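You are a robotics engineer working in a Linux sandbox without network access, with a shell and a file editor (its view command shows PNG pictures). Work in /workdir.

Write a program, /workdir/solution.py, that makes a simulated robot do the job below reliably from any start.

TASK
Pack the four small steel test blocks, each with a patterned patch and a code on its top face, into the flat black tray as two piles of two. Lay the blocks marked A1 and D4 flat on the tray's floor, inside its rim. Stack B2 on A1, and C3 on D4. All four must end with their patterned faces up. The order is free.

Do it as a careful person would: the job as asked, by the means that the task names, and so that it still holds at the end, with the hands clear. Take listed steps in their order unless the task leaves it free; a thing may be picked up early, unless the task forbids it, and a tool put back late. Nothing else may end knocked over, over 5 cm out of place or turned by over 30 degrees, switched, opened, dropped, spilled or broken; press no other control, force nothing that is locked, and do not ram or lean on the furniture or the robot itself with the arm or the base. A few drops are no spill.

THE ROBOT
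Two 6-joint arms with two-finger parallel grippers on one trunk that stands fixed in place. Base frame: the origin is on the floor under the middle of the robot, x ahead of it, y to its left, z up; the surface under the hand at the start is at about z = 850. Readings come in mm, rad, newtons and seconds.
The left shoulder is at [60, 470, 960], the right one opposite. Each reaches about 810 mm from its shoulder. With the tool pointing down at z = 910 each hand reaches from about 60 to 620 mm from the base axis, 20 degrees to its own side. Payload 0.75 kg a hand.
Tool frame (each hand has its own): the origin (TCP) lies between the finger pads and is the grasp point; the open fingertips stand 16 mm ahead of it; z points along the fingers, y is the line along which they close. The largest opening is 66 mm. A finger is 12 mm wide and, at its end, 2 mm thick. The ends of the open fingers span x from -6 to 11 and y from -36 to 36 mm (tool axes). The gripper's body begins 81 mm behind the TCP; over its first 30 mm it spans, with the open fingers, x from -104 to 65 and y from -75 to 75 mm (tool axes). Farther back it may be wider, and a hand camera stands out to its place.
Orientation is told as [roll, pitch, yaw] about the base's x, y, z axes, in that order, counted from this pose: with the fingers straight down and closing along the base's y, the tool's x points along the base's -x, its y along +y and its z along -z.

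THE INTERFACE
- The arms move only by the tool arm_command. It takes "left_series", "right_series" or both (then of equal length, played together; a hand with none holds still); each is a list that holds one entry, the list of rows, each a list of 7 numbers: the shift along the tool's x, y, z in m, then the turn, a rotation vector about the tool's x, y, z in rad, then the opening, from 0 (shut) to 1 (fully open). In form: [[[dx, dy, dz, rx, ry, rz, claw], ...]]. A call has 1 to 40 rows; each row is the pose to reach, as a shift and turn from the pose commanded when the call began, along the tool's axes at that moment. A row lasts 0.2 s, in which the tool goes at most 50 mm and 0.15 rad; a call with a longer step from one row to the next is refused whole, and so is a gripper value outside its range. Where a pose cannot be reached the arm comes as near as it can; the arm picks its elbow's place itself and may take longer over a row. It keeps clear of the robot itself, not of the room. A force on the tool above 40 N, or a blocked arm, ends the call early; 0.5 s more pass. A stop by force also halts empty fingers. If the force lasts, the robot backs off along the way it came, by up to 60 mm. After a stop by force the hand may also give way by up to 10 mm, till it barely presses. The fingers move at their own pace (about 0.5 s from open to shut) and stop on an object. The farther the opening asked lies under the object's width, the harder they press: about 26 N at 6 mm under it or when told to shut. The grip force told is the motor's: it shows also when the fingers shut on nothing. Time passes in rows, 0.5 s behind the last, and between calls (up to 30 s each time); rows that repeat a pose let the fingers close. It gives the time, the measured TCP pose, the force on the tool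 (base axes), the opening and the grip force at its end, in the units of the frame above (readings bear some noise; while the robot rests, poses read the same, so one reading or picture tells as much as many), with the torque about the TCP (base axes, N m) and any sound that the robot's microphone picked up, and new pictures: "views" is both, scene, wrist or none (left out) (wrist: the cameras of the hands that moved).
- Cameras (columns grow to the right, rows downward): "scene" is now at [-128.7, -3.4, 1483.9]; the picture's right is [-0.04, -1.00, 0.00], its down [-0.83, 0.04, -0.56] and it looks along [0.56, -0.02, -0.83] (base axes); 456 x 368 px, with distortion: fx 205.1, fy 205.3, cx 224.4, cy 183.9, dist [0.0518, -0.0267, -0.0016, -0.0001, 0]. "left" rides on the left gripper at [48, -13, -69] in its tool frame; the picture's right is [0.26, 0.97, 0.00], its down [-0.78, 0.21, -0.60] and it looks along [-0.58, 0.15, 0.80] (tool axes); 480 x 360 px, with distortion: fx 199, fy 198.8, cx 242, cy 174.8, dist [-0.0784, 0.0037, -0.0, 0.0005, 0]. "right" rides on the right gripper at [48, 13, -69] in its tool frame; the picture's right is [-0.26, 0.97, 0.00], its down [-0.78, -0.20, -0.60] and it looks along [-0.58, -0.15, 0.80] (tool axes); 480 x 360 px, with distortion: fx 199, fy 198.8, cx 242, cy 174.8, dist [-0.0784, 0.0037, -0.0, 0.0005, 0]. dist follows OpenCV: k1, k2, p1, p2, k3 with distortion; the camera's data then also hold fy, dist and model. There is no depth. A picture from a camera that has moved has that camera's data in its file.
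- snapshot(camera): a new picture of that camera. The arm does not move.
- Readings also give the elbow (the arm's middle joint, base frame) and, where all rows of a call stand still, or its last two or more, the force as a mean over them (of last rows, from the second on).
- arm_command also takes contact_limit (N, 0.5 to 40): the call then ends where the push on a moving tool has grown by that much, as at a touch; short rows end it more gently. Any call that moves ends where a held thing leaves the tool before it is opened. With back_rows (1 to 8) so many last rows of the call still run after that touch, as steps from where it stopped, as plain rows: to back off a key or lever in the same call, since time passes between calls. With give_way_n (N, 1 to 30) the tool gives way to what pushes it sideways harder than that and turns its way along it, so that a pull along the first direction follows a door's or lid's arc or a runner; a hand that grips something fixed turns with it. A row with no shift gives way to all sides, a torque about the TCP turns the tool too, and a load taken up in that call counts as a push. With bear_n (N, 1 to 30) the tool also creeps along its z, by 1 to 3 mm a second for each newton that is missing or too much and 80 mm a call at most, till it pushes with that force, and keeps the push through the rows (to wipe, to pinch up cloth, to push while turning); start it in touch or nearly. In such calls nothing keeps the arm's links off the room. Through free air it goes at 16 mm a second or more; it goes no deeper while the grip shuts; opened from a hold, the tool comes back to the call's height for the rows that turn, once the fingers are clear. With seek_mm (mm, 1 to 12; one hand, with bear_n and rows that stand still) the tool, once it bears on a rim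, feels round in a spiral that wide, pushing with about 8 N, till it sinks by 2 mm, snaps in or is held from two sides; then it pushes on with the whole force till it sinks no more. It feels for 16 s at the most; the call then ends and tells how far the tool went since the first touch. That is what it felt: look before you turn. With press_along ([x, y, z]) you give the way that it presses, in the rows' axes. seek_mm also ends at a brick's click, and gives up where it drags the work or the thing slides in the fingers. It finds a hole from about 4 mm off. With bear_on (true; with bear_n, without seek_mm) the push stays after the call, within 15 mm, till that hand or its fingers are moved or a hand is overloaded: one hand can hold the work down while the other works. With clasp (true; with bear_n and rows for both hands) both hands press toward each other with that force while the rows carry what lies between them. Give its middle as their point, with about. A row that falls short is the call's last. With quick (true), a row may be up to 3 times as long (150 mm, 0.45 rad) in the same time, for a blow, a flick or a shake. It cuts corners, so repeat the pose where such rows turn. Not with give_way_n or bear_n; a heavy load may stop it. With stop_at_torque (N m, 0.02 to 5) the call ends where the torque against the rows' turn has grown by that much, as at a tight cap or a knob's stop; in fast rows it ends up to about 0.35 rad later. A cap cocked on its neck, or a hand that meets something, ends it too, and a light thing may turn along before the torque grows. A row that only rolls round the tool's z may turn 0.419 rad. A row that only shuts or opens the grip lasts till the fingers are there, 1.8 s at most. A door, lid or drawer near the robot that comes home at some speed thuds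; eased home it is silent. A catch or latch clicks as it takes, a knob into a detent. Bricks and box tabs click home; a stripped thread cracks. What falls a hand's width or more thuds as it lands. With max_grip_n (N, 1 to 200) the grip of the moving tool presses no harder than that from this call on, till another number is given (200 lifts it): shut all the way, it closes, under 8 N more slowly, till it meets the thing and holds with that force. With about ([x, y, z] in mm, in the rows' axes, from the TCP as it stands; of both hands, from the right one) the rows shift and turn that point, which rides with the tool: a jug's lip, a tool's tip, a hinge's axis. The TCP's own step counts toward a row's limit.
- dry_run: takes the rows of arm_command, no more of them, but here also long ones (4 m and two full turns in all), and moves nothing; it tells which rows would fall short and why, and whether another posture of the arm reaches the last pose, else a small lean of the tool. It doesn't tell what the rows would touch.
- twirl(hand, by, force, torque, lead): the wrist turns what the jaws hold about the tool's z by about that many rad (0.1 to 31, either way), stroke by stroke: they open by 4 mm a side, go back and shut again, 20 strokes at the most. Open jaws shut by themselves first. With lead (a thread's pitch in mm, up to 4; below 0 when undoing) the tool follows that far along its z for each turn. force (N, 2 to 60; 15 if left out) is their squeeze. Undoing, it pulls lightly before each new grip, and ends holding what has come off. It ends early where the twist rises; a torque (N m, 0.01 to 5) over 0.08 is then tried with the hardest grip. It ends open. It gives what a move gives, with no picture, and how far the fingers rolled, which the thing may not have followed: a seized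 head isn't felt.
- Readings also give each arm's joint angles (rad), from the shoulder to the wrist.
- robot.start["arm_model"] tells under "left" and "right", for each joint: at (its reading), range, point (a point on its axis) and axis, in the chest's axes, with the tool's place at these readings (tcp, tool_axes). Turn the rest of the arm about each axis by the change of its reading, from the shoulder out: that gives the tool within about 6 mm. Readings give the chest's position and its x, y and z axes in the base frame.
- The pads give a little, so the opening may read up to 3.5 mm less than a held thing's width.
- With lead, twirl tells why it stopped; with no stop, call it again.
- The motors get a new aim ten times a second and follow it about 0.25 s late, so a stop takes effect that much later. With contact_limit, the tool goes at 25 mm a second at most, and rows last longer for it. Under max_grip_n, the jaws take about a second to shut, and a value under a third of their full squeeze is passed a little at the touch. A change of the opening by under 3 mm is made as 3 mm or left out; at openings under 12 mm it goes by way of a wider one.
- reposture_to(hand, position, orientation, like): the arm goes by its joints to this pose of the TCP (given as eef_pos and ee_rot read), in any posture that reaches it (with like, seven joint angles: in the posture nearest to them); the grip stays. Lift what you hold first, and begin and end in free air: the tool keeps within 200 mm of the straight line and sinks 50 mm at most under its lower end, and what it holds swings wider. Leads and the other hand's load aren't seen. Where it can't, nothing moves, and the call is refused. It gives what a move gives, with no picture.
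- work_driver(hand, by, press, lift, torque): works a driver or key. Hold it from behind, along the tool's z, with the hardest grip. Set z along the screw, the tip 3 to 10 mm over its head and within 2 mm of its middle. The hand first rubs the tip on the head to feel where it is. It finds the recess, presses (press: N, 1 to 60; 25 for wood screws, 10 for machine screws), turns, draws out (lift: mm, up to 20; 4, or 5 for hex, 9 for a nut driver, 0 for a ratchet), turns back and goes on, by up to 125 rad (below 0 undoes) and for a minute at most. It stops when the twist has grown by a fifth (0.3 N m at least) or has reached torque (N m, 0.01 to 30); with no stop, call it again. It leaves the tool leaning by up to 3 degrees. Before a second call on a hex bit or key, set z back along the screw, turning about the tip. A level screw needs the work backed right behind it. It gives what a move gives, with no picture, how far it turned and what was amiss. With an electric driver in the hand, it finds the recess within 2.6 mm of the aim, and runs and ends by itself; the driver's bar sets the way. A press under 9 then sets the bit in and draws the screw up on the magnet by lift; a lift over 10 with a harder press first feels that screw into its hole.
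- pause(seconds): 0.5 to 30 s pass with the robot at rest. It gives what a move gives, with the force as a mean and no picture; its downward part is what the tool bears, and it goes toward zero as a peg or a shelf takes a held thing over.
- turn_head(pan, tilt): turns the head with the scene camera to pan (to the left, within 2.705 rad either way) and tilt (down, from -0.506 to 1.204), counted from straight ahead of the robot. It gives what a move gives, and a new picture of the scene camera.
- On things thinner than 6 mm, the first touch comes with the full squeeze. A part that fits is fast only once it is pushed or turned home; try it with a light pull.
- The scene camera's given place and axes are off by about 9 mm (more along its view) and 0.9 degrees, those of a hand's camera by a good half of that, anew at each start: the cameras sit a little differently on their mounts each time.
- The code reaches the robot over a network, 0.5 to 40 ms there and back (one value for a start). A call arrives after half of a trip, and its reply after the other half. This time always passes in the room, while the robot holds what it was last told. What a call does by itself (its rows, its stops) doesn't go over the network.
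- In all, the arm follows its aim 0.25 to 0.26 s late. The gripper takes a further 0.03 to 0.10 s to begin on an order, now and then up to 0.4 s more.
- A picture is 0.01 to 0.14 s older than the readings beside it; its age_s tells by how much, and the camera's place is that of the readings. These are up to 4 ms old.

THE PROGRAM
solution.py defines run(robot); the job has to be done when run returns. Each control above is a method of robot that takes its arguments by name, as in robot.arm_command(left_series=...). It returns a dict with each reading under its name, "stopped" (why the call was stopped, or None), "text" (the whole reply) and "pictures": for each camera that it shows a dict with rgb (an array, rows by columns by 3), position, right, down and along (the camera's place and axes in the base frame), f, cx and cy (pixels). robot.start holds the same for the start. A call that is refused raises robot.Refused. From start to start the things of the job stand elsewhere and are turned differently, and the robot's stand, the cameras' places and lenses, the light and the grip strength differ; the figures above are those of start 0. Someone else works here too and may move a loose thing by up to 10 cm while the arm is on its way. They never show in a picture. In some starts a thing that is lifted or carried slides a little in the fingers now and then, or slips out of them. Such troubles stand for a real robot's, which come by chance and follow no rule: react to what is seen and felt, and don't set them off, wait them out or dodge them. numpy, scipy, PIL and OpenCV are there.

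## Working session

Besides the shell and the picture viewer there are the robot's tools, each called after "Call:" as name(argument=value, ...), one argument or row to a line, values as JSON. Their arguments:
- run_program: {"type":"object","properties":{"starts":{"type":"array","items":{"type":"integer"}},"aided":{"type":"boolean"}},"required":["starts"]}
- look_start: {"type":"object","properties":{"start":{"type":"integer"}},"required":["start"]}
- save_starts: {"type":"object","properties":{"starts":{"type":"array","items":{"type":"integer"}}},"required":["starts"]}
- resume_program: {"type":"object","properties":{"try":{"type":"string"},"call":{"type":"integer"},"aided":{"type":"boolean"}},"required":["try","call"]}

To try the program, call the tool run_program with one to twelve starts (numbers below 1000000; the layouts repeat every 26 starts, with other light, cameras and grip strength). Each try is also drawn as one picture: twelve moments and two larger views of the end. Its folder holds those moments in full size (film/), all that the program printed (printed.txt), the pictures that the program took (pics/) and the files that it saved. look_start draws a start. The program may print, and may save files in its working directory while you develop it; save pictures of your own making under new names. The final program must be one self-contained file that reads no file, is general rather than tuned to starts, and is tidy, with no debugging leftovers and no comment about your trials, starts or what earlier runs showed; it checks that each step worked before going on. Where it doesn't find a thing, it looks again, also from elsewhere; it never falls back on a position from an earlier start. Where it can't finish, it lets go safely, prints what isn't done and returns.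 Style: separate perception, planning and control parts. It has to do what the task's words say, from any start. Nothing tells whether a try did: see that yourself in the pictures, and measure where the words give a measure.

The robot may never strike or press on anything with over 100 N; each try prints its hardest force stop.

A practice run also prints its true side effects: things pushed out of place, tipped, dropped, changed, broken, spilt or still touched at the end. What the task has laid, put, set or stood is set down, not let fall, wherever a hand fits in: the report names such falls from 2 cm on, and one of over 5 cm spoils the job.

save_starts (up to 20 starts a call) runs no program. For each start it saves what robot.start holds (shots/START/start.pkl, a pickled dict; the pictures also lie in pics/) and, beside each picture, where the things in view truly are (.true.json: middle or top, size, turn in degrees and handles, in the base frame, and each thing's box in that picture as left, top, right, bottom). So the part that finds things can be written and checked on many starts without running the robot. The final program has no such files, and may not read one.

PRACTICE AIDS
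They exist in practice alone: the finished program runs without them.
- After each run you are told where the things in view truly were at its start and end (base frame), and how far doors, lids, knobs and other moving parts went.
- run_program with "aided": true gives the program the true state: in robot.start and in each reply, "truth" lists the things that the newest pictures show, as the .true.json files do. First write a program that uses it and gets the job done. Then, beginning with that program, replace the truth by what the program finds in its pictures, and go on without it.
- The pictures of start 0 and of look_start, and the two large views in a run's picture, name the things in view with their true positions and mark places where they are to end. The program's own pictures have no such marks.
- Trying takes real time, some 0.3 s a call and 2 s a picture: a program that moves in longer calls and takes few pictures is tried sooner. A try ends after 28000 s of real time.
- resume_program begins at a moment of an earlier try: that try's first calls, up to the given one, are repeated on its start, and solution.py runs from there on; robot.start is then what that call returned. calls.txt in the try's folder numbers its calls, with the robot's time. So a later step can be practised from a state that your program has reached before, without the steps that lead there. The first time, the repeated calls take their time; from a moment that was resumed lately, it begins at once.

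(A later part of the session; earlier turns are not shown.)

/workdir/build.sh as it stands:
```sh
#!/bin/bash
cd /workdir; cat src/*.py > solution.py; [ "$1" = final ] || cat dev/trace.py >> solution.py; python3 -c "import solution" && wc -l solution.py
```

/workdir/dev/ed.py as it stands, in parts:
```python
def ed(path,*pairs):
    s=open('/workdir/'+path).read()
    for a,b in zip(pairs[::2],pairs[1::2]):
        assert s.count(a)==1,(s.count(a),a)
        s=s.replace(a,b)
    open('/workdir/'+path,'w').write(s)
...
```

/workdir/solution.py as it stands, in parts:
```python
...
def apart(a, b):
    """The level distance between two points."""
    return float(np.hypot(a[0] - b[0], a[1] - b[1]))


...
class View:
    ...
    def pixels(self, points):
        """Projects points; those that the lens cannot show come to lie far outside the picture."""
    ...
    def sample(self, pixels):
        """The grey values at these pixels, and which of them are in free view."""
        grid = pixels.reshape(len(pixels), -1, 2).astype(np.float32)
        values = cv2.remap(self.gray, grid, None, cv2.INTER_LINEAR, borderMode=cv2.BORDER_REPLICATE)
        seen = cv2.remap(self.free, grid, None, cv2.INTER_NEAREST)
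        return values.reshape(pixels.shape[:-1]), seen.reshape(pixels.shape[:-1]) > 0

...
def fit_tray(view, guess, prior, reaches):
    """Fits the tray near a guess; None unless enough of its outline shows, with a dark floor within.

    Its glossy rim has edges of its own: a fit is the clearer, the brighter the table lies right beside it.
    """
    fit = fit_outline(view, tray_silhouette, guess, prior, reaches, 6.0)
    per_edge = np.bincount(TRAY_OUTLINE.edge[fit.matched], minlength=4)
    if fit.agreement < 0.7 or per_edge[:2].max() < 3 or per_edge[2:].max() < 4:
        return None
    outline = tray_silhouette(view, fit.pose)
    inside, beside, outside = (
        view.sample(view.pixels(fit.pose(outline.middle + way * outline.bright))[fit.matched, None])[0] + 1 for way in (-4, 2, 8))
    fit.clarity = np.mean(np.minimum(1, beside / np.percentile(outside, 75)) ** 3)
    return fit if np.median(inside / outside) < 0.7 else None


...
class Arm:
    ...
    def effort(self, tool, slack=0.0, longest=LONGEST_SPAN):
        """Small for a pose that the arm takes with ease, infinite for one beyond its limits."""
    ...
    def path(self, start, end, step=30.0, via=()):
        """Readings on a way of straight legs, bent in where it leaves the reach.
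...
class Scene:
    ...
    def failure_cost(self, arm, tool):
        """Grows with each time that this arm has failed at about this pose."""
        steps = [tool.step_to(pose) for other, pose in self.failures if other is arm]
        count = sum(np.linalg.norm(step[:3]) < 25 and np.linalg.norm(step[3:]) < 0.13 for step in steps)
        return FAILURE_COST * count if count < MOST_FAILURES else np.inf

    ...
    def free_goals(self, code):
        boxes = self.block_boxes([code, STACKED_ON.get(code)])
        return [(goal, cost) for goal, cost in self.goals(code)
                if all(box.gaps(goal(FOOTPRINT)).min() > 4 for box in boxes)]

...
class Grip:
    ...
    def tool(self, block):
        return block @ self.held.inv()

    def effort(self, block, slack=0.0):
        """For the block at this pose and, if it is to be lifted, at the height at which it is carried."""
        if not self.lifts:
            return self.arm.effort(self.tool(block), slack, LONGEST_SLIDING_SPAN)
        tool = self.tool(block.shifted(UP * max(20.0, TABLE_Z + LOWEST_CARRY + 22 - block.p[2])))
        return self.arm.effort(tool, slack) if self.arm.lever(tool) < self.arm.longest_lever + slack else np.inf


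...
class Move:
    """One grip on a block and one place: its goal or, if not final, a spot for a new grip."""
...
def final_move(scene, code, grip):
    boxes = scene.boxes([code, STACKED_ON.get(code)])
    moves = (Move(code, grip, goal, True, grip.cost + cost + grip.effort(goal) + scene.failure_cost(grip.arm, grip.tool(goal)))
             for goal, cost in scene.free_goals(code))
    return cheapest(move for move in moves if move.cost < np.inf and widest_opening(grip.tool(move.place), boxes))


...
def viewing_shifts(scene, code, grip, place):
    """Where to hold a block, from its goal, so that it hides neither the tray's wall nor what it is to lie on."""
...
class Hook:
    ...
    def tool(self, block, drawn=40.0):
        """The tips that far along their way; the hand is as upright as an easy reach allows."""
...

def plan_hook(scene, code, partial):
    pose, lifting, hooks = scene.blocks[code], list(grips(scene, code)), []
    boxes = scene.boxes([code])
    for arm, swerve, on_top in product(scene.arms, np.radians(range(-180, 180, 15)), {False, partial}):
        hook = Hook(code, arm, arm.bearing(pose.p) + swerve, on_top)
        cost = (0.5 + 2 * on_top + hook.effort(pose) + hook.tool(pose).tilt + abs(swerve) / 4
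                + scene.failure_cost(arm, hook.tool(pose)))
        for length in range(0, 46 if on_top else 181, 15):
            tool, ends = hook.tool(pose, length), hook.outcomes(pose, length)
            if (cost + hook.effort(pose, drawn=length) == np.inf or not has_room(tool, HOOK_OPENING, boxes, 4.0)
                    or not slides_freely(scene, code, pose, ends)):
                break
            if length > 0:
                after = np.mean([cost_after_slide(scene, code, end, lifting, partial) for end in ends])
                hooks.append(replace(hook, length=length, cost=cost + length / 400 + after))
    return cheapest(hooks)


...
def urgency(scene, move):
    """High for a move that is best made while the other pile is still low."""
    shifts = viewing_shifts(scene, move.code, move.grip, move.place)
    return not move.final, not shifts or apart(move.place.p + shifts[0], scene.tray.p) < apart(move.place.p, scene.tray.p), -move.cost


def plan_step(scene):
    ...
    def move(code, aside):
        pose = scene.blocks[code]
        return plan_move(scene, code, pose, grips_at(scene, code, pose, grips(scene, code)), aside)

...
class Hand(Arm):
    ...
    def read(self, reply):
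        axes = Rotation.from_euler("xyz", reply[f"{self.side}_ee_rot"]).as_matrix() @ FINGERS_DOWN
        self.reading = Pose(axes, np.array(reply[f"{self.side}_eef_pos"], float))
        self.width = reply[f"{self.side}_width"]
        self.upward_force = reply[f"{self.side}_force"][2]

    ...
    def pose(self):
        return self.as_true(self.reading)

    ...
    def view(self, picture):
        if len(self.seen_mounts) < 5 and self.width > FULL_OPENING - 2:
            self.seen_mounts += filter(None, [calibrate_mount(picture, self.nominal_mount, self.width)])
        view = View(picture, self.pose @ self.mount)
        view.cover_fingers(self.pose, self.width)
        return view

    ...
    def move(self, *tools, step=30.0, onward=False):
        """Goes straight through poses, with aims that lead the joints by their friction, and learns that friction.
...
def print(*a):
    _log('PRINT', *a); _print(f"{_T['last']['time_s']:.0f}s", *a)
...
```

```bash
cd /workdir; cat dev/trace.py | head -150; awk 'length>125 {print FILENAME": "FNR": "length}' src/*.py; python3 -c "import pyflakes" ; cat dev/ed.py; cat tr.sh
```

```text
# ---- development tracing (not part of the final program)
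import pickle, time, traceback, functools
np.set_printoptions(precision=1, suppress=True, linewidth=200)
_T = dict(lines=[], moves=[], looks=[], last=None, truth={}, pic=0)
def _log(*a):
    _T['lines'].append(f"{_T['last']['time_s'] if _T['last'] else 0:6.1f} " + ' '.join(str(x) for x in a))
_print = print
def print(*a):
    _log('PRINT', *a); _print(f"{_T['last']['time_s']:.0f}s", *a)
def _truth(r):
    t = r.get('truth') or []
    if isinstance(t, dict): t = t['things']
    for x in t:
        if 'centre' in x and x['name'].startswith('clad'): _T['truth'][{14:'A1',15:'C3',16:'B2',17:'D4'}[int(x['size'][2])]] = x
        elif 'centre' in x and 'tray' in x['name']: _T['truth']['tray'] = x
def _tr(k):
    x = _T['truth'].get(k); return x and (x['centre'], x['yaw'], x['tilt'])
def _ps(p): return None if p is None else f"{p.p} y{np.degrees(p.yaw):.1f} t{np.degrees(p.tilt):.1f}"
_read = Hand.read
def _r(self, reply):
    _T['last'] = reply; _truth(reply); _read(self, reply)
Hand.read = _r
_move = Hand.move
def _m(self, *tools, step=30.0, onward=False):
    before = self.reading; trim = self.trim.copy(); tool = tools[-1]
    try: _move(self, *tools, step=step, onward=onward)
    finally:
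        e = tool.step_to(self.pose); F = np.array(_T['last'][self.side + '_force'])
        _T['moves'].append((self.side, self.loaded, onward, trim, *[(x.R, x.p) for x in (before, self.as_read(tool), self.aim, self.reading)]))
        _log('   move', self.side[0], 'L' * self.loaded + 'o' * onward, tool.p, 'err', e[:3], np.degrees(e[3:]), f'span {self.span(self.reading):.0f} F {np.linalg.norm(F):.0f} Fz {F[2]:.0f}')
Hand.move = _m
_send = Hand.send
def _s(self, aims, **k):
    b = self.reading; r = _send(self, aims, **k)
    if k and np.linalg.norm(b.p - self.reading.p) > 2: _log('      crept', self.reading.p - b.p)
    return r
Hand.send = _s
_view = Hand.view
def _v(self, picture):
    v = _view(self, picture); _T['pic'] += 1
    _T['looks'].append(dict(n=_T['pic'], side=self.side, picture=picture, reading=(self.reading.R, self.reading.p), pose=(self.pose.R, self.pose.p), mount=(self.mount.R, self.mount.p), width=self.width, truth=dict(_T['truth']), t=_T['last']['time_s']))
    _log('  look', _T['pic'], self.side[0], self.pose.p, '' if self.seen_mounts else 'UNCALIBRATED')
    return v
Hand.view = _v
_lev = Hand.level_on
def _l(self, seen, height):
    h = self.height_error; f = _lev(self, seen, height)
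    _log('    level by', np.degrees(turn_vector(f.R))[:2], f'{self.height_error - h:.1f}', 'now', np.degrees(turn_vector(self.tilt_error)), f'{self.height_error:.1f}')
    _T['looks'][-1]['level'] = (self.tilt_error.copy(), self.height_error, height)
    return f
Hand.level_on = _l
def _wrap(owner, name, before=None, after=None):
    g = globals(); f = g[name] if owner is None else getattr(owner, name)
    def w(*a, **k):
        if before: before(*a, **k)
        r = f(*a, **k)
        if after: after(r, *a, **k)
        return r
    g.__setitem__(name, w) if owner is None else setattr(owner, name, w)
def _fs(f): return f and f"{f.code} {_ps(f.pose)} view {f.in_view.mean():.2f} agr {f.agreement:.2f}"
def _keep(key, p): _T['looks'][-1][key] = (p.R, p.p)
_wrap(Job, 'sight_blocks', before=lambda s, v, spot, t: _T['looks'][-1].update(spot=spot, tilted=t, known={k: (p.R, p.p) for k, p in s.scene.blocks.items()}), after=lambda r, *a: [_log('    block', _fs(f), 'r' * (f.clarity > .75), _tr(f.code) or '') for f in r])
_wrap(None, 'refit_block', before=lambda v, c, k: 'held' in _T['looks'][-1] and _keep('base', k), after=lambda r, v, c, k: (not r or 'held' in _T['looks'][-1]) and _log('    refit', c, _fs(r), _tr(c)))
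_wrap(None, 'fit_held_block', before=lambda v, c, t, h: _keep('held', h), after=lambda r, v, c, t, h: _log('    held', *((h.step_to(r)[:3], np.degrees(h.step_to(r)[3:])) if r else [None])))
_wrap(Job, 'sight_tray', before=lambda s, *a: s.scene.tray and _keep('tray', s.scene.tray), after=lambda r, *a: r and _log('    tray', _fs(r), _tr('tray') or ''))
_wrap(Job, 'take', before=lambda s, c, g: _log('TAKE', c, g.arm.side, f'lean {np.degrees(g.held.tilt):.0f}', _ps(s.scene.blocks[c])), after=lambda r, s, c, g: _log('  taken', g.arm.pose.p, g.arm.width, _T['last'][g.arm.side + '_grasp_force'], _tr(c)))
_wrap(Job, 'line_up', before=lambda s, c, g, p: _log('LINEUP', c, _ps(p)))
_wrap(Job, 'set_down', before=lambda s, c, g, p, d: _log('SET', c, 'final' if d < 10 else 'relay', _ps(p), 'tool', g.tool(p).p))
_wrap(Hand, 'let_go', before=lambda h, o: _log('  letgo at', h.pose.p))
_wrap(Job, 'hook', before=lambda s, p: _log('SLIDE', p.code, p.arm.side, 'press' if p.on_top else 'hook', f'lean {np.degrees(p.tool(s.scene.blocks[p.code], 0).tilt):.0f}', -p.length * p.ahead, _ps(s.scene.blocks[p.code])))
_wrap(Job, 'drag', before=lambda s, m, o: _log('DRAG', m.code, 'skew', round(np.degrees(wrap(m.grip.tool(o).yaw - o.yaw, np.pi))), _ps(o), 'to', _ps(m.place)))
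def _placed(r, s, hand, c):
    sc = s.scene; p = sc.blocks.get(c); ref = sc.blocks.get(STACKED_ON.get(c)) or sc.tray
    g = p and min((x for x, _ in sc.goals(c)), key=lambda g: np.linalg.norm(g.step_to(p) * [1, 1, 1, 200, 200, 200]), default=None)
    _log('PLACED', c, c in sc.packed, 'off', g and _ps(g.inv() @ p), _tr(c))
_wrap(Job, 'check_place', after=_placed)
_run = run
def run(robot):
    t0 = time.process_time()
    if not {'left', 'right'} <= set(robot.start.get('pictures') or ()):
        still = [[[0, 0, 0.001, 0, 0, 0, 1]]]
        robot.start = robot.arm_command(left_series=still, right_series=still, views='wrist')
    try: _run(robot)
    except Exception: _log(traceback.format_exc()); _print(traceback.format_exc()[-600:])
    _log('END cpu', round(time.process_time() - t0), 'looks', _T['pic'])
    open('trace.txt', 'w').write('\n'.join(_T['lines']) + '\n')
    pickle.dump({k: _T[k] for k in ('moves', 'looks')}, open('trace.pkl', 'wb'))
src/10_perception.py: 433: 130
src/20_planning.py: 402: 127
src/20_planning.py: 585: 134
def ed(path,*pairs):
    s=open('/workdir/'+path).read()
    for a,b in zip(pairs[::2],pairs[1::2]):
        assert s.count(a)==1,(s.count(a),a)
        s=s.replace(a,b)
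    open('/workdir/'+path,'w').write(s)
def between(path,a,b,new):
    s=open('/workdir/'+path).read();i=s.index(a);j=s.index(b,i) if b else len(s)
    open('/workdir/'+path,'w').write(s[:i]+new+s[j:])
P,N,C,H='src/10_perception.py','src/20_planning.py','src/30_control.py','src/00_head.py'
#!/bin/bash
# tr.sh run t0 t1 [grep -v pattern]
awk -v a=$2 -v b=$3 '$1>=a && $1<=b' /workdir/runs/$1/trace.txt | grep -vE "${4:-^$}" | sed -E 's/ +/ /g; s/\[ /[/g; s/ \]/]/g; s/\. / /g; s/None //' | cut -c1-130Traceback (most recent call last):
  File "<string>", line 1, in <module>
    import pyflakes
ModuleNotFoundError: No module named 'pyflakes'
```

```bash
cd /workdir; ./build.sh final; python3 - <<'E'
import ast,re
src=open('solution.py').read()
t=ast.parse(src)
names=set()
for n in ast.walk(t):
    if isinstance(n,(ast.FunctionDef,ast.ClassDef)): names.add(n.name)
for n in t.body:
    if isinstance(n,ast.Assign):
        for tg in n.targets:
            for x in ast.walk(tg):
                if isinstance(x,ast.Name): names.add(x.id)
for n in ast.walk(t):
    if isinstance(n,ast.Attribute) and isinstance(n.ctx,ast.Store): names.add(n.attr)
for nm in sorted(names):
    c=len(re.findall(r'\b'+re.escape(nm)+r'\b',src))
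    if c<2: print('unused',nm)
E
./build.sh; ls runs | tail -8
```

```text
1716 solution.py
unused __call__
unused __matmul__
1805 solution.py
019_start48
020_start24
021_start48
022_start48
023_start48
024_start48
025_start48
026_start48
```

```bash
cd /workdir; python3 - <<'E'
import sys;sys.path.insert(0,'dev')
from ed import *
ed(P,'''    inside, beside, outside = (
        view.sample(view.pixels(fit.pose(outline.middle + way * outline.bright))[fit.matched, None])[0] + 1 for way in (-4, 2, 8))
''','''    rings = (fit.pose(outline.middle + way * outline.bright)[fit.matched, None] for way in (-4, 2, 8))
    inside, beside, outside = (view.sample(view.pixels(ring))[0] + 1 for ring in rings)
''')
ed(N,'''    moves = (Move(code, grip, goal, True, grip.cost + cost + grip.effort(goal) + scene.failure_cost(grip.arm, grip.tool(goal)))
             for goal, cost in scene.free_goals(code))
''','''    costs = ((goal, grip.cost + cost + grip.effort(goal)) for goal, cost in scene.free_goals(code))
    moves = (Move(code, grip, goal, True, cost + scene.failure_cost(grip.arm, grip.tool(goal))) for goal, cost in costs)
''',
'''    shifts = viewing_shifts(scene, move.code, move.grip, move.place)
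    return not move.final, not shifts or apart(move.place.p + shifts[0], scene.tray.p) < apart(move.place.p, scene.tray.p), -move.cost
''','''    shifts = viewing_shifts(scene, move.code, move.grip, move.place)
    over_other_pile = not shifts or apart(move.place.p + shifts[0], scene.tray.p) < apart(move.place.p, scene.tray.p)
    return not move.final, over_other_pile, -move.cost
''',
'''def plan_hook(scene, code, partial):
''','''def plan_hook(scene, code, partial):
    """The easiest way to draw a block in with the fingertips."""
''')
E
cat > dev/override.py <<'E'
DRAG_OFFSETS = (22.0,)
DRAG_LEANS = np.radians([50, 55])
_ph = plan_hook
def plan_hook(*a): return None
E
./build.sh; cat dev/override.py >> solution.py; grep -E "TAKE|DRAG|SLIDE|PLACED|PRINT|END" runs/020_start24/trace.txt | cut -c1-170; for r in runs/01*/; do echo $r $(grep -cE "DRAG" $r/trace.txt) $(grep -cE "SLIDE" $r/trace.txt); done
```

```text
1807 solution.py
  84.3 TAKE D4 right lean 0 [ 402.5 -330.8  865.5] y38.9 t0.0
 123.5 PLACED D4 True off [ 3.2 -1.  -0.1] y-0.8 t1.1 ([406.0, -157.0, 862.0], 165.0, 0)
 123.5 SLIDE B2 right press lean 61 [-88.2 -57.   -0. ] [727.4 -38.8 864.5] y-160.0 t0.0
 160.8 TAKE A1 right lean 15 [294.6  53.6 862.5] y60.1 t0.0
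 186.4 PRINT a block slipped from the right hand
 195.8 TAKE A1 right lean 15 [310.4  58.3 862.5] y46.8 t0.0
 240.4 PLACED A1 True off [3.7 0.2 0.3] y-0.2 t1.4 ([428.0, -77.0, 861.0], 165.0, 0)
 240.4 TAKE C3 right lean 10 [ 544.3 -235.4  863.5] y-163.9 t0.0
 275.9 PRINT C3 was not borne at the expected height
 300.6 PLACED C3 True off [-5.   1.2  0. ] y-0.1 t0.2 ([403.0, -154.0, 878.0], 165.0, 0)
 377.1 PRINT Not done: B2 not seen packed (no way found to take the next block).
 397.7 END cpu 164 looks 44
runs/010_start18/
runs/011_start7/
runs/012_start7/ 0 0
runs/013_start1/ 0 1
runs/013_start18/ 0 1
runs/014_start1/ 0 1
runs/014_start11/ 0 0
runs/014_start17/ 0 6
runs/014_start19/ 0 0
runs/014_start2/ 0 0
runs/014_start4/ 0 5
runs/015_start11/ 0 1
runs/015_start17/ 1 0
runs/015_start19/ 1 0
runs/015_start2/ 2 0
runs/016_start12/ 0 2
runs/016_start14/ 0 24
runs/016_start15/ 0 1
runs/016_start21/ 1 0
runs/016_start5/ 0 1
runs/016_start8/ 1 0
runs/017_start14/ 0 0
runs/017_start15/ 0 1
runs/017_start22/ 0 1
runs/017_start23/ 0 0
runs/017_start25/ 0 1
runs/017_start4/ 0 1
runs/018_start10/ 0 0
runs/018_start16/ 0 0
runs/018_start22/ 0 2
runs/018_start24/ 0 0
runs/018_start48/ 0 2
runs/019_start24/ 1 0
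runs/019_start48/ 1 2grep: runs/010_start18//trace.txt: No such file or directory
grep: runs/010_start18//trace.txt: No such file or directory
grep: runs/011_start7//trace.txt: No such file or directory
grep: runs/011_start7//trace.txt: No such file or directory
```

```bash
cd /workdir; grep -E "TAKE|DRAG|SLIDE|PLACED|PRINT|END" runs/019_start24/trace.txt runs/019_start48/trace.txt | cut -c1-190
```

```text
runs/019_start24/trace.txt:  16.1 TAKE B2 right lean 45 [662.7 -90.8 864.5] y-160.5 t0.0
runs/019_start24/trace.txt:  31.6 DRAG B2 skew 0 [664.1 -92.3 864.5] y-160.8 t0.0 to [ 532.8 -165.8  864.5] y-160.5 t0.0
runs/019_start24/trace.txt:  42.4 TAKE D4 right lean 0 [ 400.2 -337.8  865.5] y38.8 t0.0
runs/019_start24/trace.txt:  53.0 PRINT D4 is not where it was seen
runs/019_start24/trace.txt:  58.3 TAKE D4 right lean 0 [ 447.9 -423.6  865.5] y46.9 t0.0
runs/019_start24/trace.txt:  87.5 PLACED D4 True off [ 1.7 -0.3 -0.3] y0.0 t1.2 ([405.0, -157.0, 862.0], 166.0, 0)
runs/019_start24/trace.txt:  87.5 TAKE A1 right lean 15 [293.8  55.2 862.5] y59.7 t0.0
runs/019_start24/trace.txt: 121.9 PLACED A1 True off [ 4.8 -1.9  0.1] y-0.7 t1.6 ([428.0, -80.0, 861.0], 165.0, 0)
runs/019_start24/trace.txt: 121.9 TAKE B2 right lean 15 [ 531.2 -161.5  864.5] y-159.5 t0.0
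runs/019_start24/trace.txt: 152.4 PLACED B2 True off [ 0.8 -2.3 -0.4] y0.1 t1.2 ([428.0, -78.0, 876.0], -15.0, 0)
runs/019_start24/trace.txt: 152.4 TAKE C3 right lean 10 [ 544.6 -240.4  863.5] y-163.6 t0.0
runs/019_start24/trace.txt: 175.7 PRINT C3 was not borne at the expected height
runs/019_start24/trace.txt: 197.1 PLACED C3 True off [-6.1  2.1  0.7] y0.1 t0.9 ([400.0, -153.0, 878.0], 166.0, 0)
runs/019_start24/trace.txt: 205.2 PRINT Done: B2 lies on A1 and C3 on D4, in the tray.
runs/019_start24/trace.txt: 210.3 END cpu 61 looks 29
runs/019_start48/trace.txt:  17.8 SLIDE C3 right hook lean 24 [-85.7 -27.5  -0. ] [ 628.2 -287.7  863.5] y112.5 t0.0
runs/019_start48/trace.txt:  46.1 SLIDE B2 right hook lean 55 [-151.4  -97.3   -0. ] [656.8 -86.4 864.5] y-24.7 t0.0
runs/019_start48/trace.txt:  74.0 TAKE D4 right lean 0 [ 464.6 -289.6  865.5] y101.3 t0.0
runs/019_start48/trace.txt: 106.5 PLACED D4 True off [-1.1 -0.3 -0. ] y0.1 t0.8 ([321.0, -119.0, 862.0], -99.0, 0)
runs/019_start48/trace.txt: 106.5 TAKE B2 right lean 20 [ 518.2 -149.8  864.5] y-57.8 t0.0
runs/019_start48/trace.txt: 125.8 DRAG B2 skew 0 [ 512.4 -157.5  864.5] y-57.9 t0.0 to [ 502.7 -207.8  864.5] y-57.8 t0.0
runs/019_start48/trace.txt: 135.9 TAKE A1 left lean 15 [452.9  46.  862.5] y119.4 t0.0
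runs/019_start48/trace.txt: 162.3 PRINT a block slipped from the left hand
runs/019_start48/trace.txt: 173.1 TAKE A1 right lean 20 [410.3  20.3 862.5] y91.9 t0.0
runs/019_start48/trace.txt: 205.7 PLACED A1 True off [-0.1  1.5  0.5] y-1.0 t2.0 ([399.0, -130.0, 861.0], -100.0, 0)
runs/019_start48/trace.txt: 205.7 TAKE C3 right lean 0 [ 550.8 -310.4  863.5] y106.3 t0.0
runs/019_start48/trace.txt: 222.7 PRINT a block slipped from the right hand
runs/019_start48/trace.txt: 229.4 TAKE C3 right lean 0 [ 550.6 -308.1  863.5] y106.7 t0.0
runs/019_start48/trace.txt: 265.9 PLACED C3 True off [ 3.9 -2.7  1.1] y-1.5 t2.4 ([325.0, -115.0, 878.0], -100.0, 0)
runs/019_start48/trace.txt: 265.9 TAKE B2 right lean 0 [ 509.9 -196.7  864.5] y-58.5 t0.0
runs/019_start48/trace.txt: 294.6 PLACED B2 True off [ 2.4  1.2 -1.4] y0.0 t3.7 ([400.0, -133.0, 876.0], 79.0, 0)
runs/019_start48/trace.txt: 299.7 PRINT Done: B2 lies on A1 and C3 on D4, in the tray.
runs/019_start48/trace.txt: 304.3 END cpu 95 looks 37
```

Call:
run_program(
  starts=[24],
  aided=true,
)

```text
start 24: the program ran to its end; ended at 165 s after 108 calls; force stops 0; side effects: none; picture: runs/027_start24/film.png
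truly, at the start (base frame, mm): clad test coupon middle [306.0, 57.0, 857.0], turned -119.0 degrees; nozzle tray top [414.0, -116.0, 853.0], turned -107.0 degrees; clad test coupon middle [402.0, -332.0, 858.0], turned -145.0 degrees; clad test coupon middle [662.0, -94.0, 858.0], turned 17.0 degrees; clad test coupon middle [538.0, -239.0, 857.0], turned 13.0 degrees; nozzle tray middle [414.0, -116.0, 857.0], turned -105.0 degrees; black strap clamp middle [656.0, 110.0, 871.0], turned -86.0 degrees
truly, at the end (base frame, mm): clad test coupon middle [428.0, -76.0, 861.0], turned 165.0 degrees; nozzle tray top [414.0, -116.0, 853.0], turned -107.0 degrees; clad test coupon middle [406.0, -154.0, 862.0], turned 166.0 degrees; clad test coupon middle [426.0, -75.0, 876.0], turned -15.0 degrees; clad test coupon middle [402.0, -153.0, 878.0], turned -14.0 degrees; safety goggles middle [560.0, 520.0, 887.0], turned -80.0 degrees; nozzle tray middle [414.0, -116.0, 857.0], turned -105.0 degrees; wire brush middle [670.0, 450.0, 870.0], turned -87.0 degrees
160s Done: B2 lies on A1 and C3 on D4, in the tray.
```

```bash
cd /workdir; grep -E "TAKE|DRAG|SLIDE|PLACED|PRINT|END" runs/027_start24/trace.txt | cut -c1-190; ./tr.sh 027_start24 14 45 "level|crept|block" | head -50
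```

```text
  15.4 TAKE B2 right lean 50 [662.5 -90.6 864.5] y-160.5 t0.0
  28.6 DRAG B2 skew 0 [664.4 -91.  864.5] y-161.1 t0.0 to [ 532.6 -165.6  864.5] y169.5 t0.0
  39.5 TAKE D4 right lean 0 [ 400.2 -337.8  865.5] y38.8 t0.0
  69.9 PLACED D4 True off [ 1.6  0.5 -0.3] y0.2 t1.1 ([405.0, -155.0, 862.0], 166.0, 0)
  69.9 TAKE A1 right lean 15 [293.8  55.2 862.5] y59.7 t0.0
  99.7 PLACED A1 True off [2.9 0.4 0.4] y-0.8 t1.6 ([427.0, -76.0, 861.0], 165.0, 0)
  99.7 TAKE B2 right lean 15 [ 530.1 -161.8  864.5] y171.6 t0.0
 127.4 PLACED B2 True off [ 1.6 -1.3 -0.5] y0.2 t1.5 ([426.0, -75.0, 876.0], -15.0, 0)
 127.4 TAKE C3 right lean 10 [ 545.  -239.8  863.5] y-164.0 t0.0
 155.2 PLACED C3 True off [ 3.8 -1.6  0.2] y0.1 t1.0 ([402.0, -153.0, 878.0], -14.0, 0)
 160.5 PRINT Done: B2 lies on A1 and C3 on D4, in the tray.
 165.0 END cpu 43 looks 25
 14.7 move r [622.2 -110.8 937.2] err [-0.5 -1.4 -0.] [0.1 0.4 -0.4] span 573 F 24 Fz -1
 15.4 look 5 r [622.9 -111.9 937.4] 
 15.4 TAKE B2 right lean 50 [662.5 -90.6 864.5] y-160.5 t0.0
 20.0 move r [570.6 -123.1 966.8] err [-0.1 -1 -3.8] [0.1 0.6 -0.3] span 490 F 20 Fz -1
 20.8 look 6 r [570.4 -124.5 962.7] 
 23.2 move r [615.5 -106.4 928.2] err [-1.2 -2.1 -2.4] [-0.1 0.3 0.] span 525 F 18 Fz 1
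 23.9 look 7 r [615.5 -108.7 925.5] 
 26.4 move r [637.4 -100.3 881.1] err [0.8 0.1 -0.7] [0.2 -0.1 -0.1] span 542 F 19 Fz 4
 27.1 move r [637.4 -100.3 871.1] err [-0.3 -0.8 -0.8] [-0.3 -0 0.1] span 541 F 9 Fz 8
 28.6 taken [637.6 -102.1 870.1] 39.5 31.1 ([662.0, -95.0, 858.0], 18.0, 0)
 28.6 DRAG B2 skew 0 [664.4 -91 864.5] y-161.1 t0.0 to [532.6 -165.6 864.5] y169.5 t0.0
 31.4 move r [504.5 -160.4 871.1] err [0.6 0.5 2.7] [-0.2 -0.3 0.4] span 452 F 15 Fz -4
 31.4 letgo at [505.1 -159.9 873.8]
 34.2 move r [478.7 -154.7 896.8] err [-0.3 -0.6 -3.2] [-0.6 0.5 0.] span 443 F 16 Fz -7
 35.4 move r [429.9 -145.9 935.] err [0.1 -2.2 0.1] [-0.2 -0.2 0.3] span 427 F 16 Fz -6
 38.8 move r [516.3 -176.1 1013.2] err [-0.2 0.8 -0.1] [0.1 0.4 0.3] span 577 F 26 Fz -8
 39.5 look 8 r [516.3 -175.4 1013.1] 
 39.5 tray [412.5 -115 851.3] y78.3 t1.0 view 0.38 agr 0.83 ([414.0, -116.0, 857.0], -105.0, 0)
 39.5 TAKE D4 right lean 0 [400.2 -337.8 865.5] y38.8 t0.0
```

```bash
cd /workdir; rm dev/override.py; ./build.sh; cp -r src src_v5
```

```text
1807 solution.py
```

Call:
run_program(
  starts=[26,27,29,32,33,35,39,44,46],
  aided=true,
)

```text
start 26: the program ran to its end; ended at 179 s after 111 calls; force stops 0; side effects: none; picture: runs/028_start26/film.png
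truly, at the start (base frame, mm): clad test coupon middle [318.0, 114.0, 857.0], turned -131.0 degrees; nozzle tray top [316.0, -120.0, 853.0], turned -85.0 degrees; clad test coupon middle [457.0, -339.0, 858.0], turned -8.0 degrees; clad test coupon middle [613.0, -93.0, 858.0], turned -16.0 degrees; clad test coupon middle [514.0, -117.0, 857.0], turned -13.0 degrees; nozzle tray middle [316.0, -120.0, 857.0], turned -83.0 degrees; black strap clamp middle [656.0, 110.0, 871.0], turned -86.0 degrees; dusting brush middle [728.0, 18.0, 858.0], turned 0.0 degrees
truly, at the end (base frame, mm): clad test coupon middle [314.0, -82.0, 861.0], turned -174.0 degrees; nozzle tray top [316.0, -120.0, 853.0], turned -85.0 degrees; clad test coupon middle [322.0, -161.0, 862.0], turned 6.0 degrees; clad test coupon middle [312.0, -83.0, 876.0], turned 6.0 degrees; clad test coupon middle [326.0, -158.0, 878.0], turned 7.0 degrees; safety goggles middle [560.0, 520.0, 887.0], turned -80.0 degrees; nozzle tray middle [316.0, -120.0, 857.0], turned -83.0 degrees; wire brush middle [670.0, 450.0, 870.0], turned -87.0 degrees
174s Done: B2 lies on A1 and C3 on D4, in the tray.

start 27: the program ran to its end; ended at 206 s after 126 calls; force stops 0; side effects: none; picture: runs/028_start27/film.png
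truly, at the start (base frame, mm): clad test coupon middle [396.0, 10.0, 857.0], turned 120.0 degrees; nozzle tray top [372.0, -262.0, 853.0], turned -8.0 degrees; clad test coupon middle [303.0, -429.0, 858.0], turned 51.0 degrees; clad test coupon middle [677.0, -164.0, 858.0], turned 151.0 degrees; clad test coupon middle [612.0, -441.0, 857.0], turned -106.0 degrees; safety goggles middle [560.0, 420.0, 887.0], turned -80.0 degrees; nozzle tray middle [372.0, -262.0, 857.0], turned -6.0 degrees; wire brush middle [670.0, 350.0, 870.0], turned -87.0 degrees; gauge lifting lever middle [758.0, 368.0, 1031.0], turned to 60.0 degrees (shut 0.0, open 60.0); gauge plunger middle [776.0, 410.0, 960.0], slid to 35.1 (shut 0.0, open 40.0); thickness gauge middle [800.0, 410.0, 960.0], turned -90.0 degrees
truly, at the end (base frame, mm): clad test coupon middle [335.0, -257.0, 861.0], turned 83.0 degrees; nozzle tray top [375.0, -262.0, 853.0], turned -8.0 degrees; clad test coupon middle [415.0, -268.0, 862.0], turned 84.0 degrees; clad test coupon middle [334.0, -260.0, 876.0], turned -96.0 degrees; clad test coupon middle [414.0, -264.0, 878.0], turned -98.0 degrees; safety goggles middle [560.0, 420.0, 887.0], turned -80.0 degrees; nozzle tray middle [375.0, -262.0, 857.0], turned -6.0 degrees; wire brush middle [670.0, 350.0, 870.0], turned -87.0 degrees
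truly, parts that move: gauge lifting lever turns from 0 (shut) to 60 (open) degrees: 60 at the start, 60 to 60 on the way, 60 at the end; gauge plunger slides from 0 (shut) to 40 (open) mm: 35.1 at the start, 35.1 to 35.1 on the way, 35.1 at the end
30s B2 is not where it was seen
166s C3 lies otherwise than planned for
202s Done: B2 lies on A1 and C3 on D4, in the tray.

start 29: the program ran to its end; ended at 214 s after 132 calls; force stops 0; side effects: none; picture: runs/028_start29/film.png
truly, at the start (base frame, mm): clad test coupon middle [298.0, -11.0, 857.0], turned -115.0 degrees; nozzle tray top [329.0, -165.0, 853.0], turned 1.0 degrees; clad test coupon middle [474.0, -197.0, 858.0], turned -49.0 degrees; clad test coupon middle [487.0, -39.0, 858.0], turned 75.0 degrees; clad test coupon middle [565.0, -312.0, 857.0], turned 25.0 degrees; nozzle tray middle [329.0, -165.0, 857.0], turned 3.0 degrees; black strap clamp middle [656.0, 60.0, 871.0], turned -86.0 degrees; dusting brush middle [728.0, -32.0, 858.0], turned 0.0 degrees; 22 mm spanner middle [735.0, 148.0, 856.0], turned 0.0 degrees
truly, at the end (base frame, mm): clad test coupon middle [287.0, -173.0, 861.0], turned -94.0 degrees; nozzle tray top [327.0, -165.0, 853.0], turned 1.0 degrees; clad test coupon middle [372.0, -162.0, 862.0], turned 93.0 degrees; clad test coupon middle [287.0, -169.0, 876.0], turned 86.0 degrees; clad test coupon middle [371.0, -160.0, 878.0], turned 93.0 degrees; safety goggles middle [560.0, 470.0, 887.0], turned -80.0 degrees; nozzle tray middle [327.0, -165.0, 857.0], turned 3.0 degrees; wire brush middle [670.0, 400.0, 870.0], turned -87.0 degrees
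66s a block slipped from the right hand
88s a block slipped from the right hand
114s a block slipped from the right hand
115s stopped in row 1 (right hand): the held thing left the tool; the commanded pose is now the measured one
139s a block slipped from the right hand
210s Done: B2 lies on A1 and C3 on D4, in the tray.

start 32: the program ran to its end; ended at 166 s after 104 calls; force stops 0; side effects: none; picture: runs/028_start32/film.png
truly, at the start (base frame, mm): clad test coupon middle [283.0, 81.0, 857.0], turned -133.0 degrees; nozzle tray top [339.0, -132.0, 853.0], turned 75.0 degrees; clad test coupon middle [464.0, -173.0, 858.0], turned -74.0 degrees; clad test coupon middle [593.0, -91.0, 858.0], turned 23.0 degrees; clad test coupon middle [562.0, -330.0, 857.0], turned -177.0 degrees; nozzle tray middle [339.0, -132.0, 857.0], turned 77.0 degrees; black strap clamp middle [656.0, 110.0, 871.0], turned -86.0 degrees
truly, at the end (base frame, mm): clad test coupon middle [350.0, -93.0, 861.0], turned 166.0 degrees; nozzle tray top [339.0, -132.0, 853.0], turned 75.0 degrees; clad test coupon middle [331.0, -173.0, 862.0], turned 166.0 degrees; clad test coupon middle [350.0, -94.0, 876.0], turned -14.0 degrees; clad test coupon middle [332.0, -173.0, 878.0], turned 167.0 degrees; safety goggles middle [560.0, 520.0, 887.0], turned -80.0 degrees; nozzle tray middle [339.0, -132.0, 857.0], turned 77.0 degrees; wire brush middle [670.0, 450.0, 870.0], turned -87.0 degrees
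51s A1 lies otherwise than planned for
156s B2 lies otherwise than planned for
161s Done: B2 lies on A1 and C3 on D4, in the tray.

start 33: the program ran to its end; ended at 211 s after 127 calls; force stops 0; side effects: none; picture: runs/028_start33/film.png
truly, at the start (base frame, mm): clad test coupon middle [429.0, 199.0, 857.0], turned -97.0 degrees; nozzle tray top [361.0, -70.0, 853.0], turned -174.0 degrees; clad test coupon middle [416.0, -398.0, 858.0], turned -139.0 degrees; clad test coupon middle [473.0, 86.0, 858.0], turned 68.0 degrees; clad test coupon middle [566.0, -341.0, 857.0], turned -128.0 degrees; nozzle tray middle [361.0, -70.0, 857.0], turned -172.0 degrees; black strap clamp middle [656.0, 110.0, 871.0], turned -86.0 degrees
truly, at the end (base frame, mm): clad test coupon middle [402.0, -67.0, 861.0], turned -82.0 degrees; nozzle tray top [361.0, -70.0, 853.0], turned -174.0 degrees; clad test coupon middle [322.0, -75.0, 862.0], turned -83.0 degrees; clad test coupon middle [406.0, -68.0, 876.0], turned 97.0 degrees; clad test coupon middle [322.0, -75.0, 878.0], turned -82.0 degrees; safety goggles middle [560.0, 520.0, 887.0], turned -80.0 degrees; wire brush middle [670.0, 450.0, 870.0], turned -87.0 degrees
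truly, parts that move: gauge lifting lever turns from 0 (shut) to 60 (open) degrees: 60 at the start, 60 to 60 on the way, 60 at the end
65s a block slipped from the right hand
205s Done: B2 lies on A1 and C3 on D4, in the tray.

start 35: the program ran to its end; ended at 485 s after 227 calls; force stops 0; side effects: none; picture: runs/028_start35/film.png
truly, at the start (base frame, mm): clad test coupon middle [303.0, 43.0, 857.0], turned -146.0 degrees; nozzle tray top [397.0, -97.0, 853.0], turned 15.0 degrees; clad test coupon middle [318.0, -240.0, 858.0], turned -84.0 degrees; clad test coupon middle [525.0, 40.0, 858.0], turned -70.0 degrees; clad test coupon middle [694.0, -225.0, 857.0], turned 177.0 degrees; nozzle tray middle [397.0, -97.0, 857.0], turned 17.0 degrees; black strap clamp middle [656.0, 110.0, 871.0], turned -86.0 degrees
truly, at the end (base frame, mm): clad test coupon middle [436.0, -87.0, 861.0], turned -73.0 degrees; nozzle tray top [397.0, -97.0, 853.0], turned 15.0 degrees; clad test coupon middle [363.0, -105.0, 862.0], turned -73.0 degrees; clad test coupon middle [434.0, -89.0, 876.0], turned -72.0 degrees; clad test coupon middle [362.0, -105.0, 878.0], turned -73.0 degrees; safety goggles middle [560.0, 520.0, 887.0], turned -80.0 degrees; wire brush middle [670.0, 450.0, 870.0], turned -87.0 degrees; nozzle tray middle [397.0, -97.0, 857.0], turned 17.0 degrees
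truly, parts that move: gauge lifting lever turns from 0 (shut) to 60 (open) degrees: 60 at the start, 60 to 60 on the way, 60 at the end; gauge plunger slides from 0 (shut) to 40 (open) mm: 35.1 at the start, 35.1 to 35.1 on the way, 35.1 at the end; degreaser bottle trigger turns from 0 (shut) to 20 (open) degrees: -0 at the start, -0 to -0 on the way, -0 at the end
96s A1 lies otherwise than planned for
155s a block slipped from the left hand
479s Not done: A1, B2 not seen packed (not found: A1).

start 39: the program ran to its end; ended at 229 s after 133 calls; force stops 0; side effects: none; picture: runs/028_start39/film.png
truly, at the start (base frame, mm): clad test coupon middle [357.0, 78.0, 857.0], turned 146.0 degrees; nozzle tray top [334.0, -117.0, 853.0], turned 63.0 degrees; clad test coupon middle [315.0, -314.0, 858.0], turned 174.0 degrees; clad test coupon middle [563.0, -30.0, 858.0], turned -170.0 degrees; clad test coupon middle [663.0, -163.0, 857.0], turned 32.0 degrees; nozzle tray middle [334.0, -117.0, 857.0], turned 65.0 degrees; black strap clamp middle [656.0, 110.0, 871.0], turned -86.0 degrees; dusting brush middle [728.0, 18.0, 858.0], turned 0.0 degrees
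truly, at the end (base frame, mm): clad test coupon middle [353.0, -79.0, 861.0], turned 155.0 degrees; nozzle tray top [334.0, -117.0, 853.0], turned 63.0 degrees; clad test coupon middle [317.0, -155.0, 862.0], turned 155.0 degrees; clad test coupon middle [352.0, -81.0, 876.0], turned 155.0 degrees; clad test coupon middle [316.0, -153.0, 878.0], turned -25.0 degrees; safety goggles middle [560.0, 520.0, 887.0], turned -80.0 degrees; nozzle tray middle [334.0, -117.0, 857.0], turned 65.0 degrees; wire brush middle [670.0, 450.0, 870.0], turned -87.0 degrees
224s Done: B2 lies on A1 and C3 on D4, in the tray.

start 44: the program ran to its end; ended at 258 s after 139 calls; force stops 0; side effects: none; picture: runs/028_start44/film.png
truly, at the start (base frame, mm): clad test coupon middle [383.0, 142.0, 857.0], turned 140.0 degrees; nozzle tray top [413.0, 10.0, 853.0], turned 7.0 degrees; clad test coupon middle [328.0, -135.0, 858.0], turned 132.0 degrees; clad test coupon middle [490.0, 150.0, 858.0], turned 171.0 degrees; clad test coupon middle [593.0, -37.0, 857.0], turned -80.0 degrees; nozzle tray middle [413.0, 10.0, 857.0], turned 9.0 degrees
truly, at the end (base frame, mm): clad test coupon middle [377.0, 2.0, 861.0], turned 99.0 degrees; nozzle tray top [413.0, 10.0, 853.0], turned 7.0 degrees; clad test coupon middle [452.0, 14.0, 862.0], turned 99.0 degrees; clad test coupon middle [378.0, 1.0, 876.0], turned 99.0 degrees; clad test coupon middle [455.0, 15.0, 878.0], turned -81.0 degrees; safety goggles middle [560.0, 570.0, 887.0], turned -80.0 degrees; wire brush middle [670.0, 500.0, 870.0], turned -87.0 degrees
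47s C3 is not where it was seen
252s Done: B2 lies on A1 and C3 on D4, in the tray.

start 46: the program ran to its end; ended at 270 s after 158 calls; force stops 0; side effects: none; picture: runs/028_start46/film.png
truly, at the start (base frame, mm): clad test coupon middle [419.0, 217.0, 857.0], turned -107.0 degrees; nozzle tray top [408.0, -60.0, 853.0], turned 35.0 degrees; clad test coupon middle [465.0, -245.0, 858.0], turned 32.0 degrees; clad test coupon middle [555.0, 40.0, 858.0], turned -71.0 degrees; clad test coupon middle [623.0, -136.0, 857.0], turned -32.0 degrees; nozzle tray middle [408.0, -60.0, 857.0], turned 37.0 degrees; safety goggles middle [560.0, 570.0, 887.0], turned -80.0 degrees; wire brush middle [670.0, 500.0, 870.0], turned -87.0 degrees
truly, at the end (base frame, mm): clad test coupon middle [439.0, -37.0, 861.0], turned -54.0 degrees; nozzle tray top [408.0, -60.0, 853.0], turned 35.0 degrees; clad test coupon middle [377.0, -83.0, 862.0], turned 127.0 degrees; clad test coupon middle [441.0, -39.0, 876.0], turned -54.0 degrees; clad test coupon middle [378.0, -84.0, 878.0], turned 128.0 degrees; safety goggles middle [560.0, 570.0, 887.0], turned -80.0 degrees; wire brush middle [670.0, 500.0, 870.0], turned -87.0 degrees
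truly, parts that move: gauge lifting lever turns from 0 (shut) to 60 (open) degrees: 60 at the start, 60 to 60 on the way, 60 at the end; gauge plunger slides from 0 (shut) to 40 (open) mm: 35.1 at the start, 35.1 to 35.1 on the way, 35.1 at the end
219s a block slipped from the left hand
265s Done: B2 lies on A1 and C3 on D4, in the tray.
```

```bash
cd /workdir; grep -E "TAKE|DRAG|SLIDE|PLACED|PRINT|END" runs/028_start35/trace.txt | cut -c1-170; ./tr.sh 028_start35 235 310 "crept|move" | head -90
```

```text
  24.7 TAKE C3 right lean 35 [ 695.4 -227.   863.5] y-4.3 t0.0
  47.4 DRAG C3 skew 0 [ 695.2 -229.6  863.5] y-4.1 t0.0 to [ 539.5 -317.   863.5] y-4.3 t0.0
  57.9 TAKE D4 right lean 0 [ 307.9 -234.5  865.5] y95.0 t0.0
  87.2 PLACED D4 True off [ 2.2 -5.   0.2] y0.1 t0.3 ([363.0, -105.0, 862.0], -73.0, 0)
  87.2 TAKE A1 right lean 15 [304.7  42.2 862.5] y33.7 t0.0
  96.4 PRINT A1 lies otherwise than planned for
  96.4 TAKE A1 right lean 5 [288.4 -20.8 862.5] y32.3 t0.0
 128.3 PLACED A1 True off [-2.3  0.2  0.2] y0.2 t1.1 ([435.0, -88.0, 861.0], -73.0, 0)
 128.3 TAKE B2 left lean 30 [527.3  42.8 864.5] y111.0 t0.0
 155.1 PRINT a block slipped from the left hand
 161.9 TAKE C3 right lean 5 [ 532.1 -317.7  863.5] y-2.7 t0.0
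 199.3 PLACED C3 True off [0.5 0.3 1.1] y0.2 t1.8 ([362.0, -105.0, 878.0], -73.0, 0)
 199.3 TAKE B2 right lean 40 [446.7  43.8 864.5] y85.5 t0.0
 230.4 PLACED B2 False off None ([434.0, -89.0, 876.0], -72.0, 0)
 479.1 PRINT Not done: A1, B2 not seen packed (not found: A1).
 485.1 END cpu 175 looks 70
 236.9 look 31 r [428.7 -97 1028.1] 
 236.9 refit A1 ([436.0, -87.0, 861.0], -73.0, 0)
 236.9 block B2 [432.1 -89.1 876.5] y107.6 t0.6 view 1.00 agr 1.00 r ([434.0, -89.0, 876.0], -72.0, 0)
 236.9 tray [393.6 -96.5 845.] y16.2 t1.3 view 0.56 agr 0.96 ([397.0, -97.0, 857.0], 17.0, 0)
 236.9 level by [-0.4 -1.2] 5.7 now [-2.5 -0.5 0.1] 2.0
 241.9 look 32 r [364.8 -88.3 1033.4] 
 241.9 block B2 [435.2 -90.7 883.4] y106.9 t1.6 view 1.00 agr 1.00 r ([434.0, -89.0, 876.0], -72.0, 0)
 241.9 block C3 [362.2 -105.2 884.5] y106.6 t1.2 view 1.00 agr 1.00 r ([362.0, -105.0, 878.0], -73.0, 0)
 241.9 tray [397.6 -98.2 850.4] y16.0 t0.5 view 0.96 agr 1.00 ([397.0, -97.0, 857.0], 17.0, 0)
 241.9 level by [-0 0.5] -0.1 now [-2.1 -0.1 0.1] 1.9
 248.1 look 33 r [482.7 -108.3 1026.3] 
 248.1 block B2 [433.9 -89.2 882.6] y107.4 t0.6 view 0.71 agr 1.00 r ([434.0, -89.0, 876.0], -72.0, 0)
 248.1 tray [396.7 -97 851.2] y16.3 t0.3 view 0.38 agr 0.94 ([397.0, -97.0, 857.0], 17.0, 0)
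 248.1 level by [0.2 -0.2] -0.9 now [-2.1 -0.4 0.1] 1.0
 252.2 look 34 r [464.9 -143.8 1038.5] 
 252.2 block B2 [434.9 -89.1 882.6] y107.5 t1.2 view 1.00 agr 1.00 r ([434.0, -89.0, 876.0], -72.0, 0)
 252.2 tray [397.5 -96.2 848.4] y16.0 t0.5 view 0.56 agr 0.96 ([397.0, -97.0, 857.0], 17.0, 0)
 252.2 level by [-0.5 -0.] 2.1 now [-2.5 -0.1 0.1] 3.0
 257.7 look 35 r [348.4 -129.6 1040.3] 
 257.7 block C3 [362.1 -106.5 885.9] y106.2 t1.4 view 1.00 agr 1.00 r ([362.0, -105.0, 878.0], -73.0, 0)
 257.7 tray [397.8 -99.5 850.2] y15.9 t1.1 view 0.88 agr 0.98 ([397.0, -97.0, 857.0], 17.0, 0)
 257.7 level by [0.7 0.9] 0.1 now [-1.4 -0 0.1] 3.2
 264.3 look 36 r [547.6 -162 1027.9] 
 264.3 block [701.7 -0.1 885.] y168.7 t7.5 view 0.77 agr 0.76 
 268.8 look 37 r [641.8 -38.8 938.4] 
 272.8 look 38 r [616.6 -175.7 1012.8] 
 277.9 look 39 r [478.2 -358.5 1040.7] 
 281.9 look 40 r [350.9 -361.8 1041.6] 
 287.0 look 41 r [577.8 -365.2 1036.1] 
 290.6 look 42 r [636.4 -368.1 1028.9] 
 299.2 look 43 l [454.2 116.2 1041.1] 
 299.2 block C3 [364.3 -107.9 880.] y108.4 t1.2 view 1.00 agr 0.90 r ([362.0, -105.0, 878.0], -73.0, 0)
 299.2 block [442.1 -134.4 842.8] y-74.3 t10.3 view 0.60 agr 0.83 
 308.3 look 44 r [440 -131.6 934.2] 
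 308.3 block C3 [361 -102.4 886.1] y105.9 t0.4 view 0.73 agr 1.00 r ([362.0, -105.0, 878.0], -73.0, 0)
 308.3 block B2 [433.5 -88.8 886.] y107.9 t3.4 view 0.58 agr 0.96 ([434.0, -89.0, 876.0], -72.0, 0)
 308.3 tray [395.8 -95.9 852.6] y15.4 t1.1 view 0.48 agr 0.91 ([397.0, -97.0, 857.0], 17.0, 0)
 308.3 level by [-1.1 -0.3] -1.7 now [-2.4 0.5 0.1] 1.4
```

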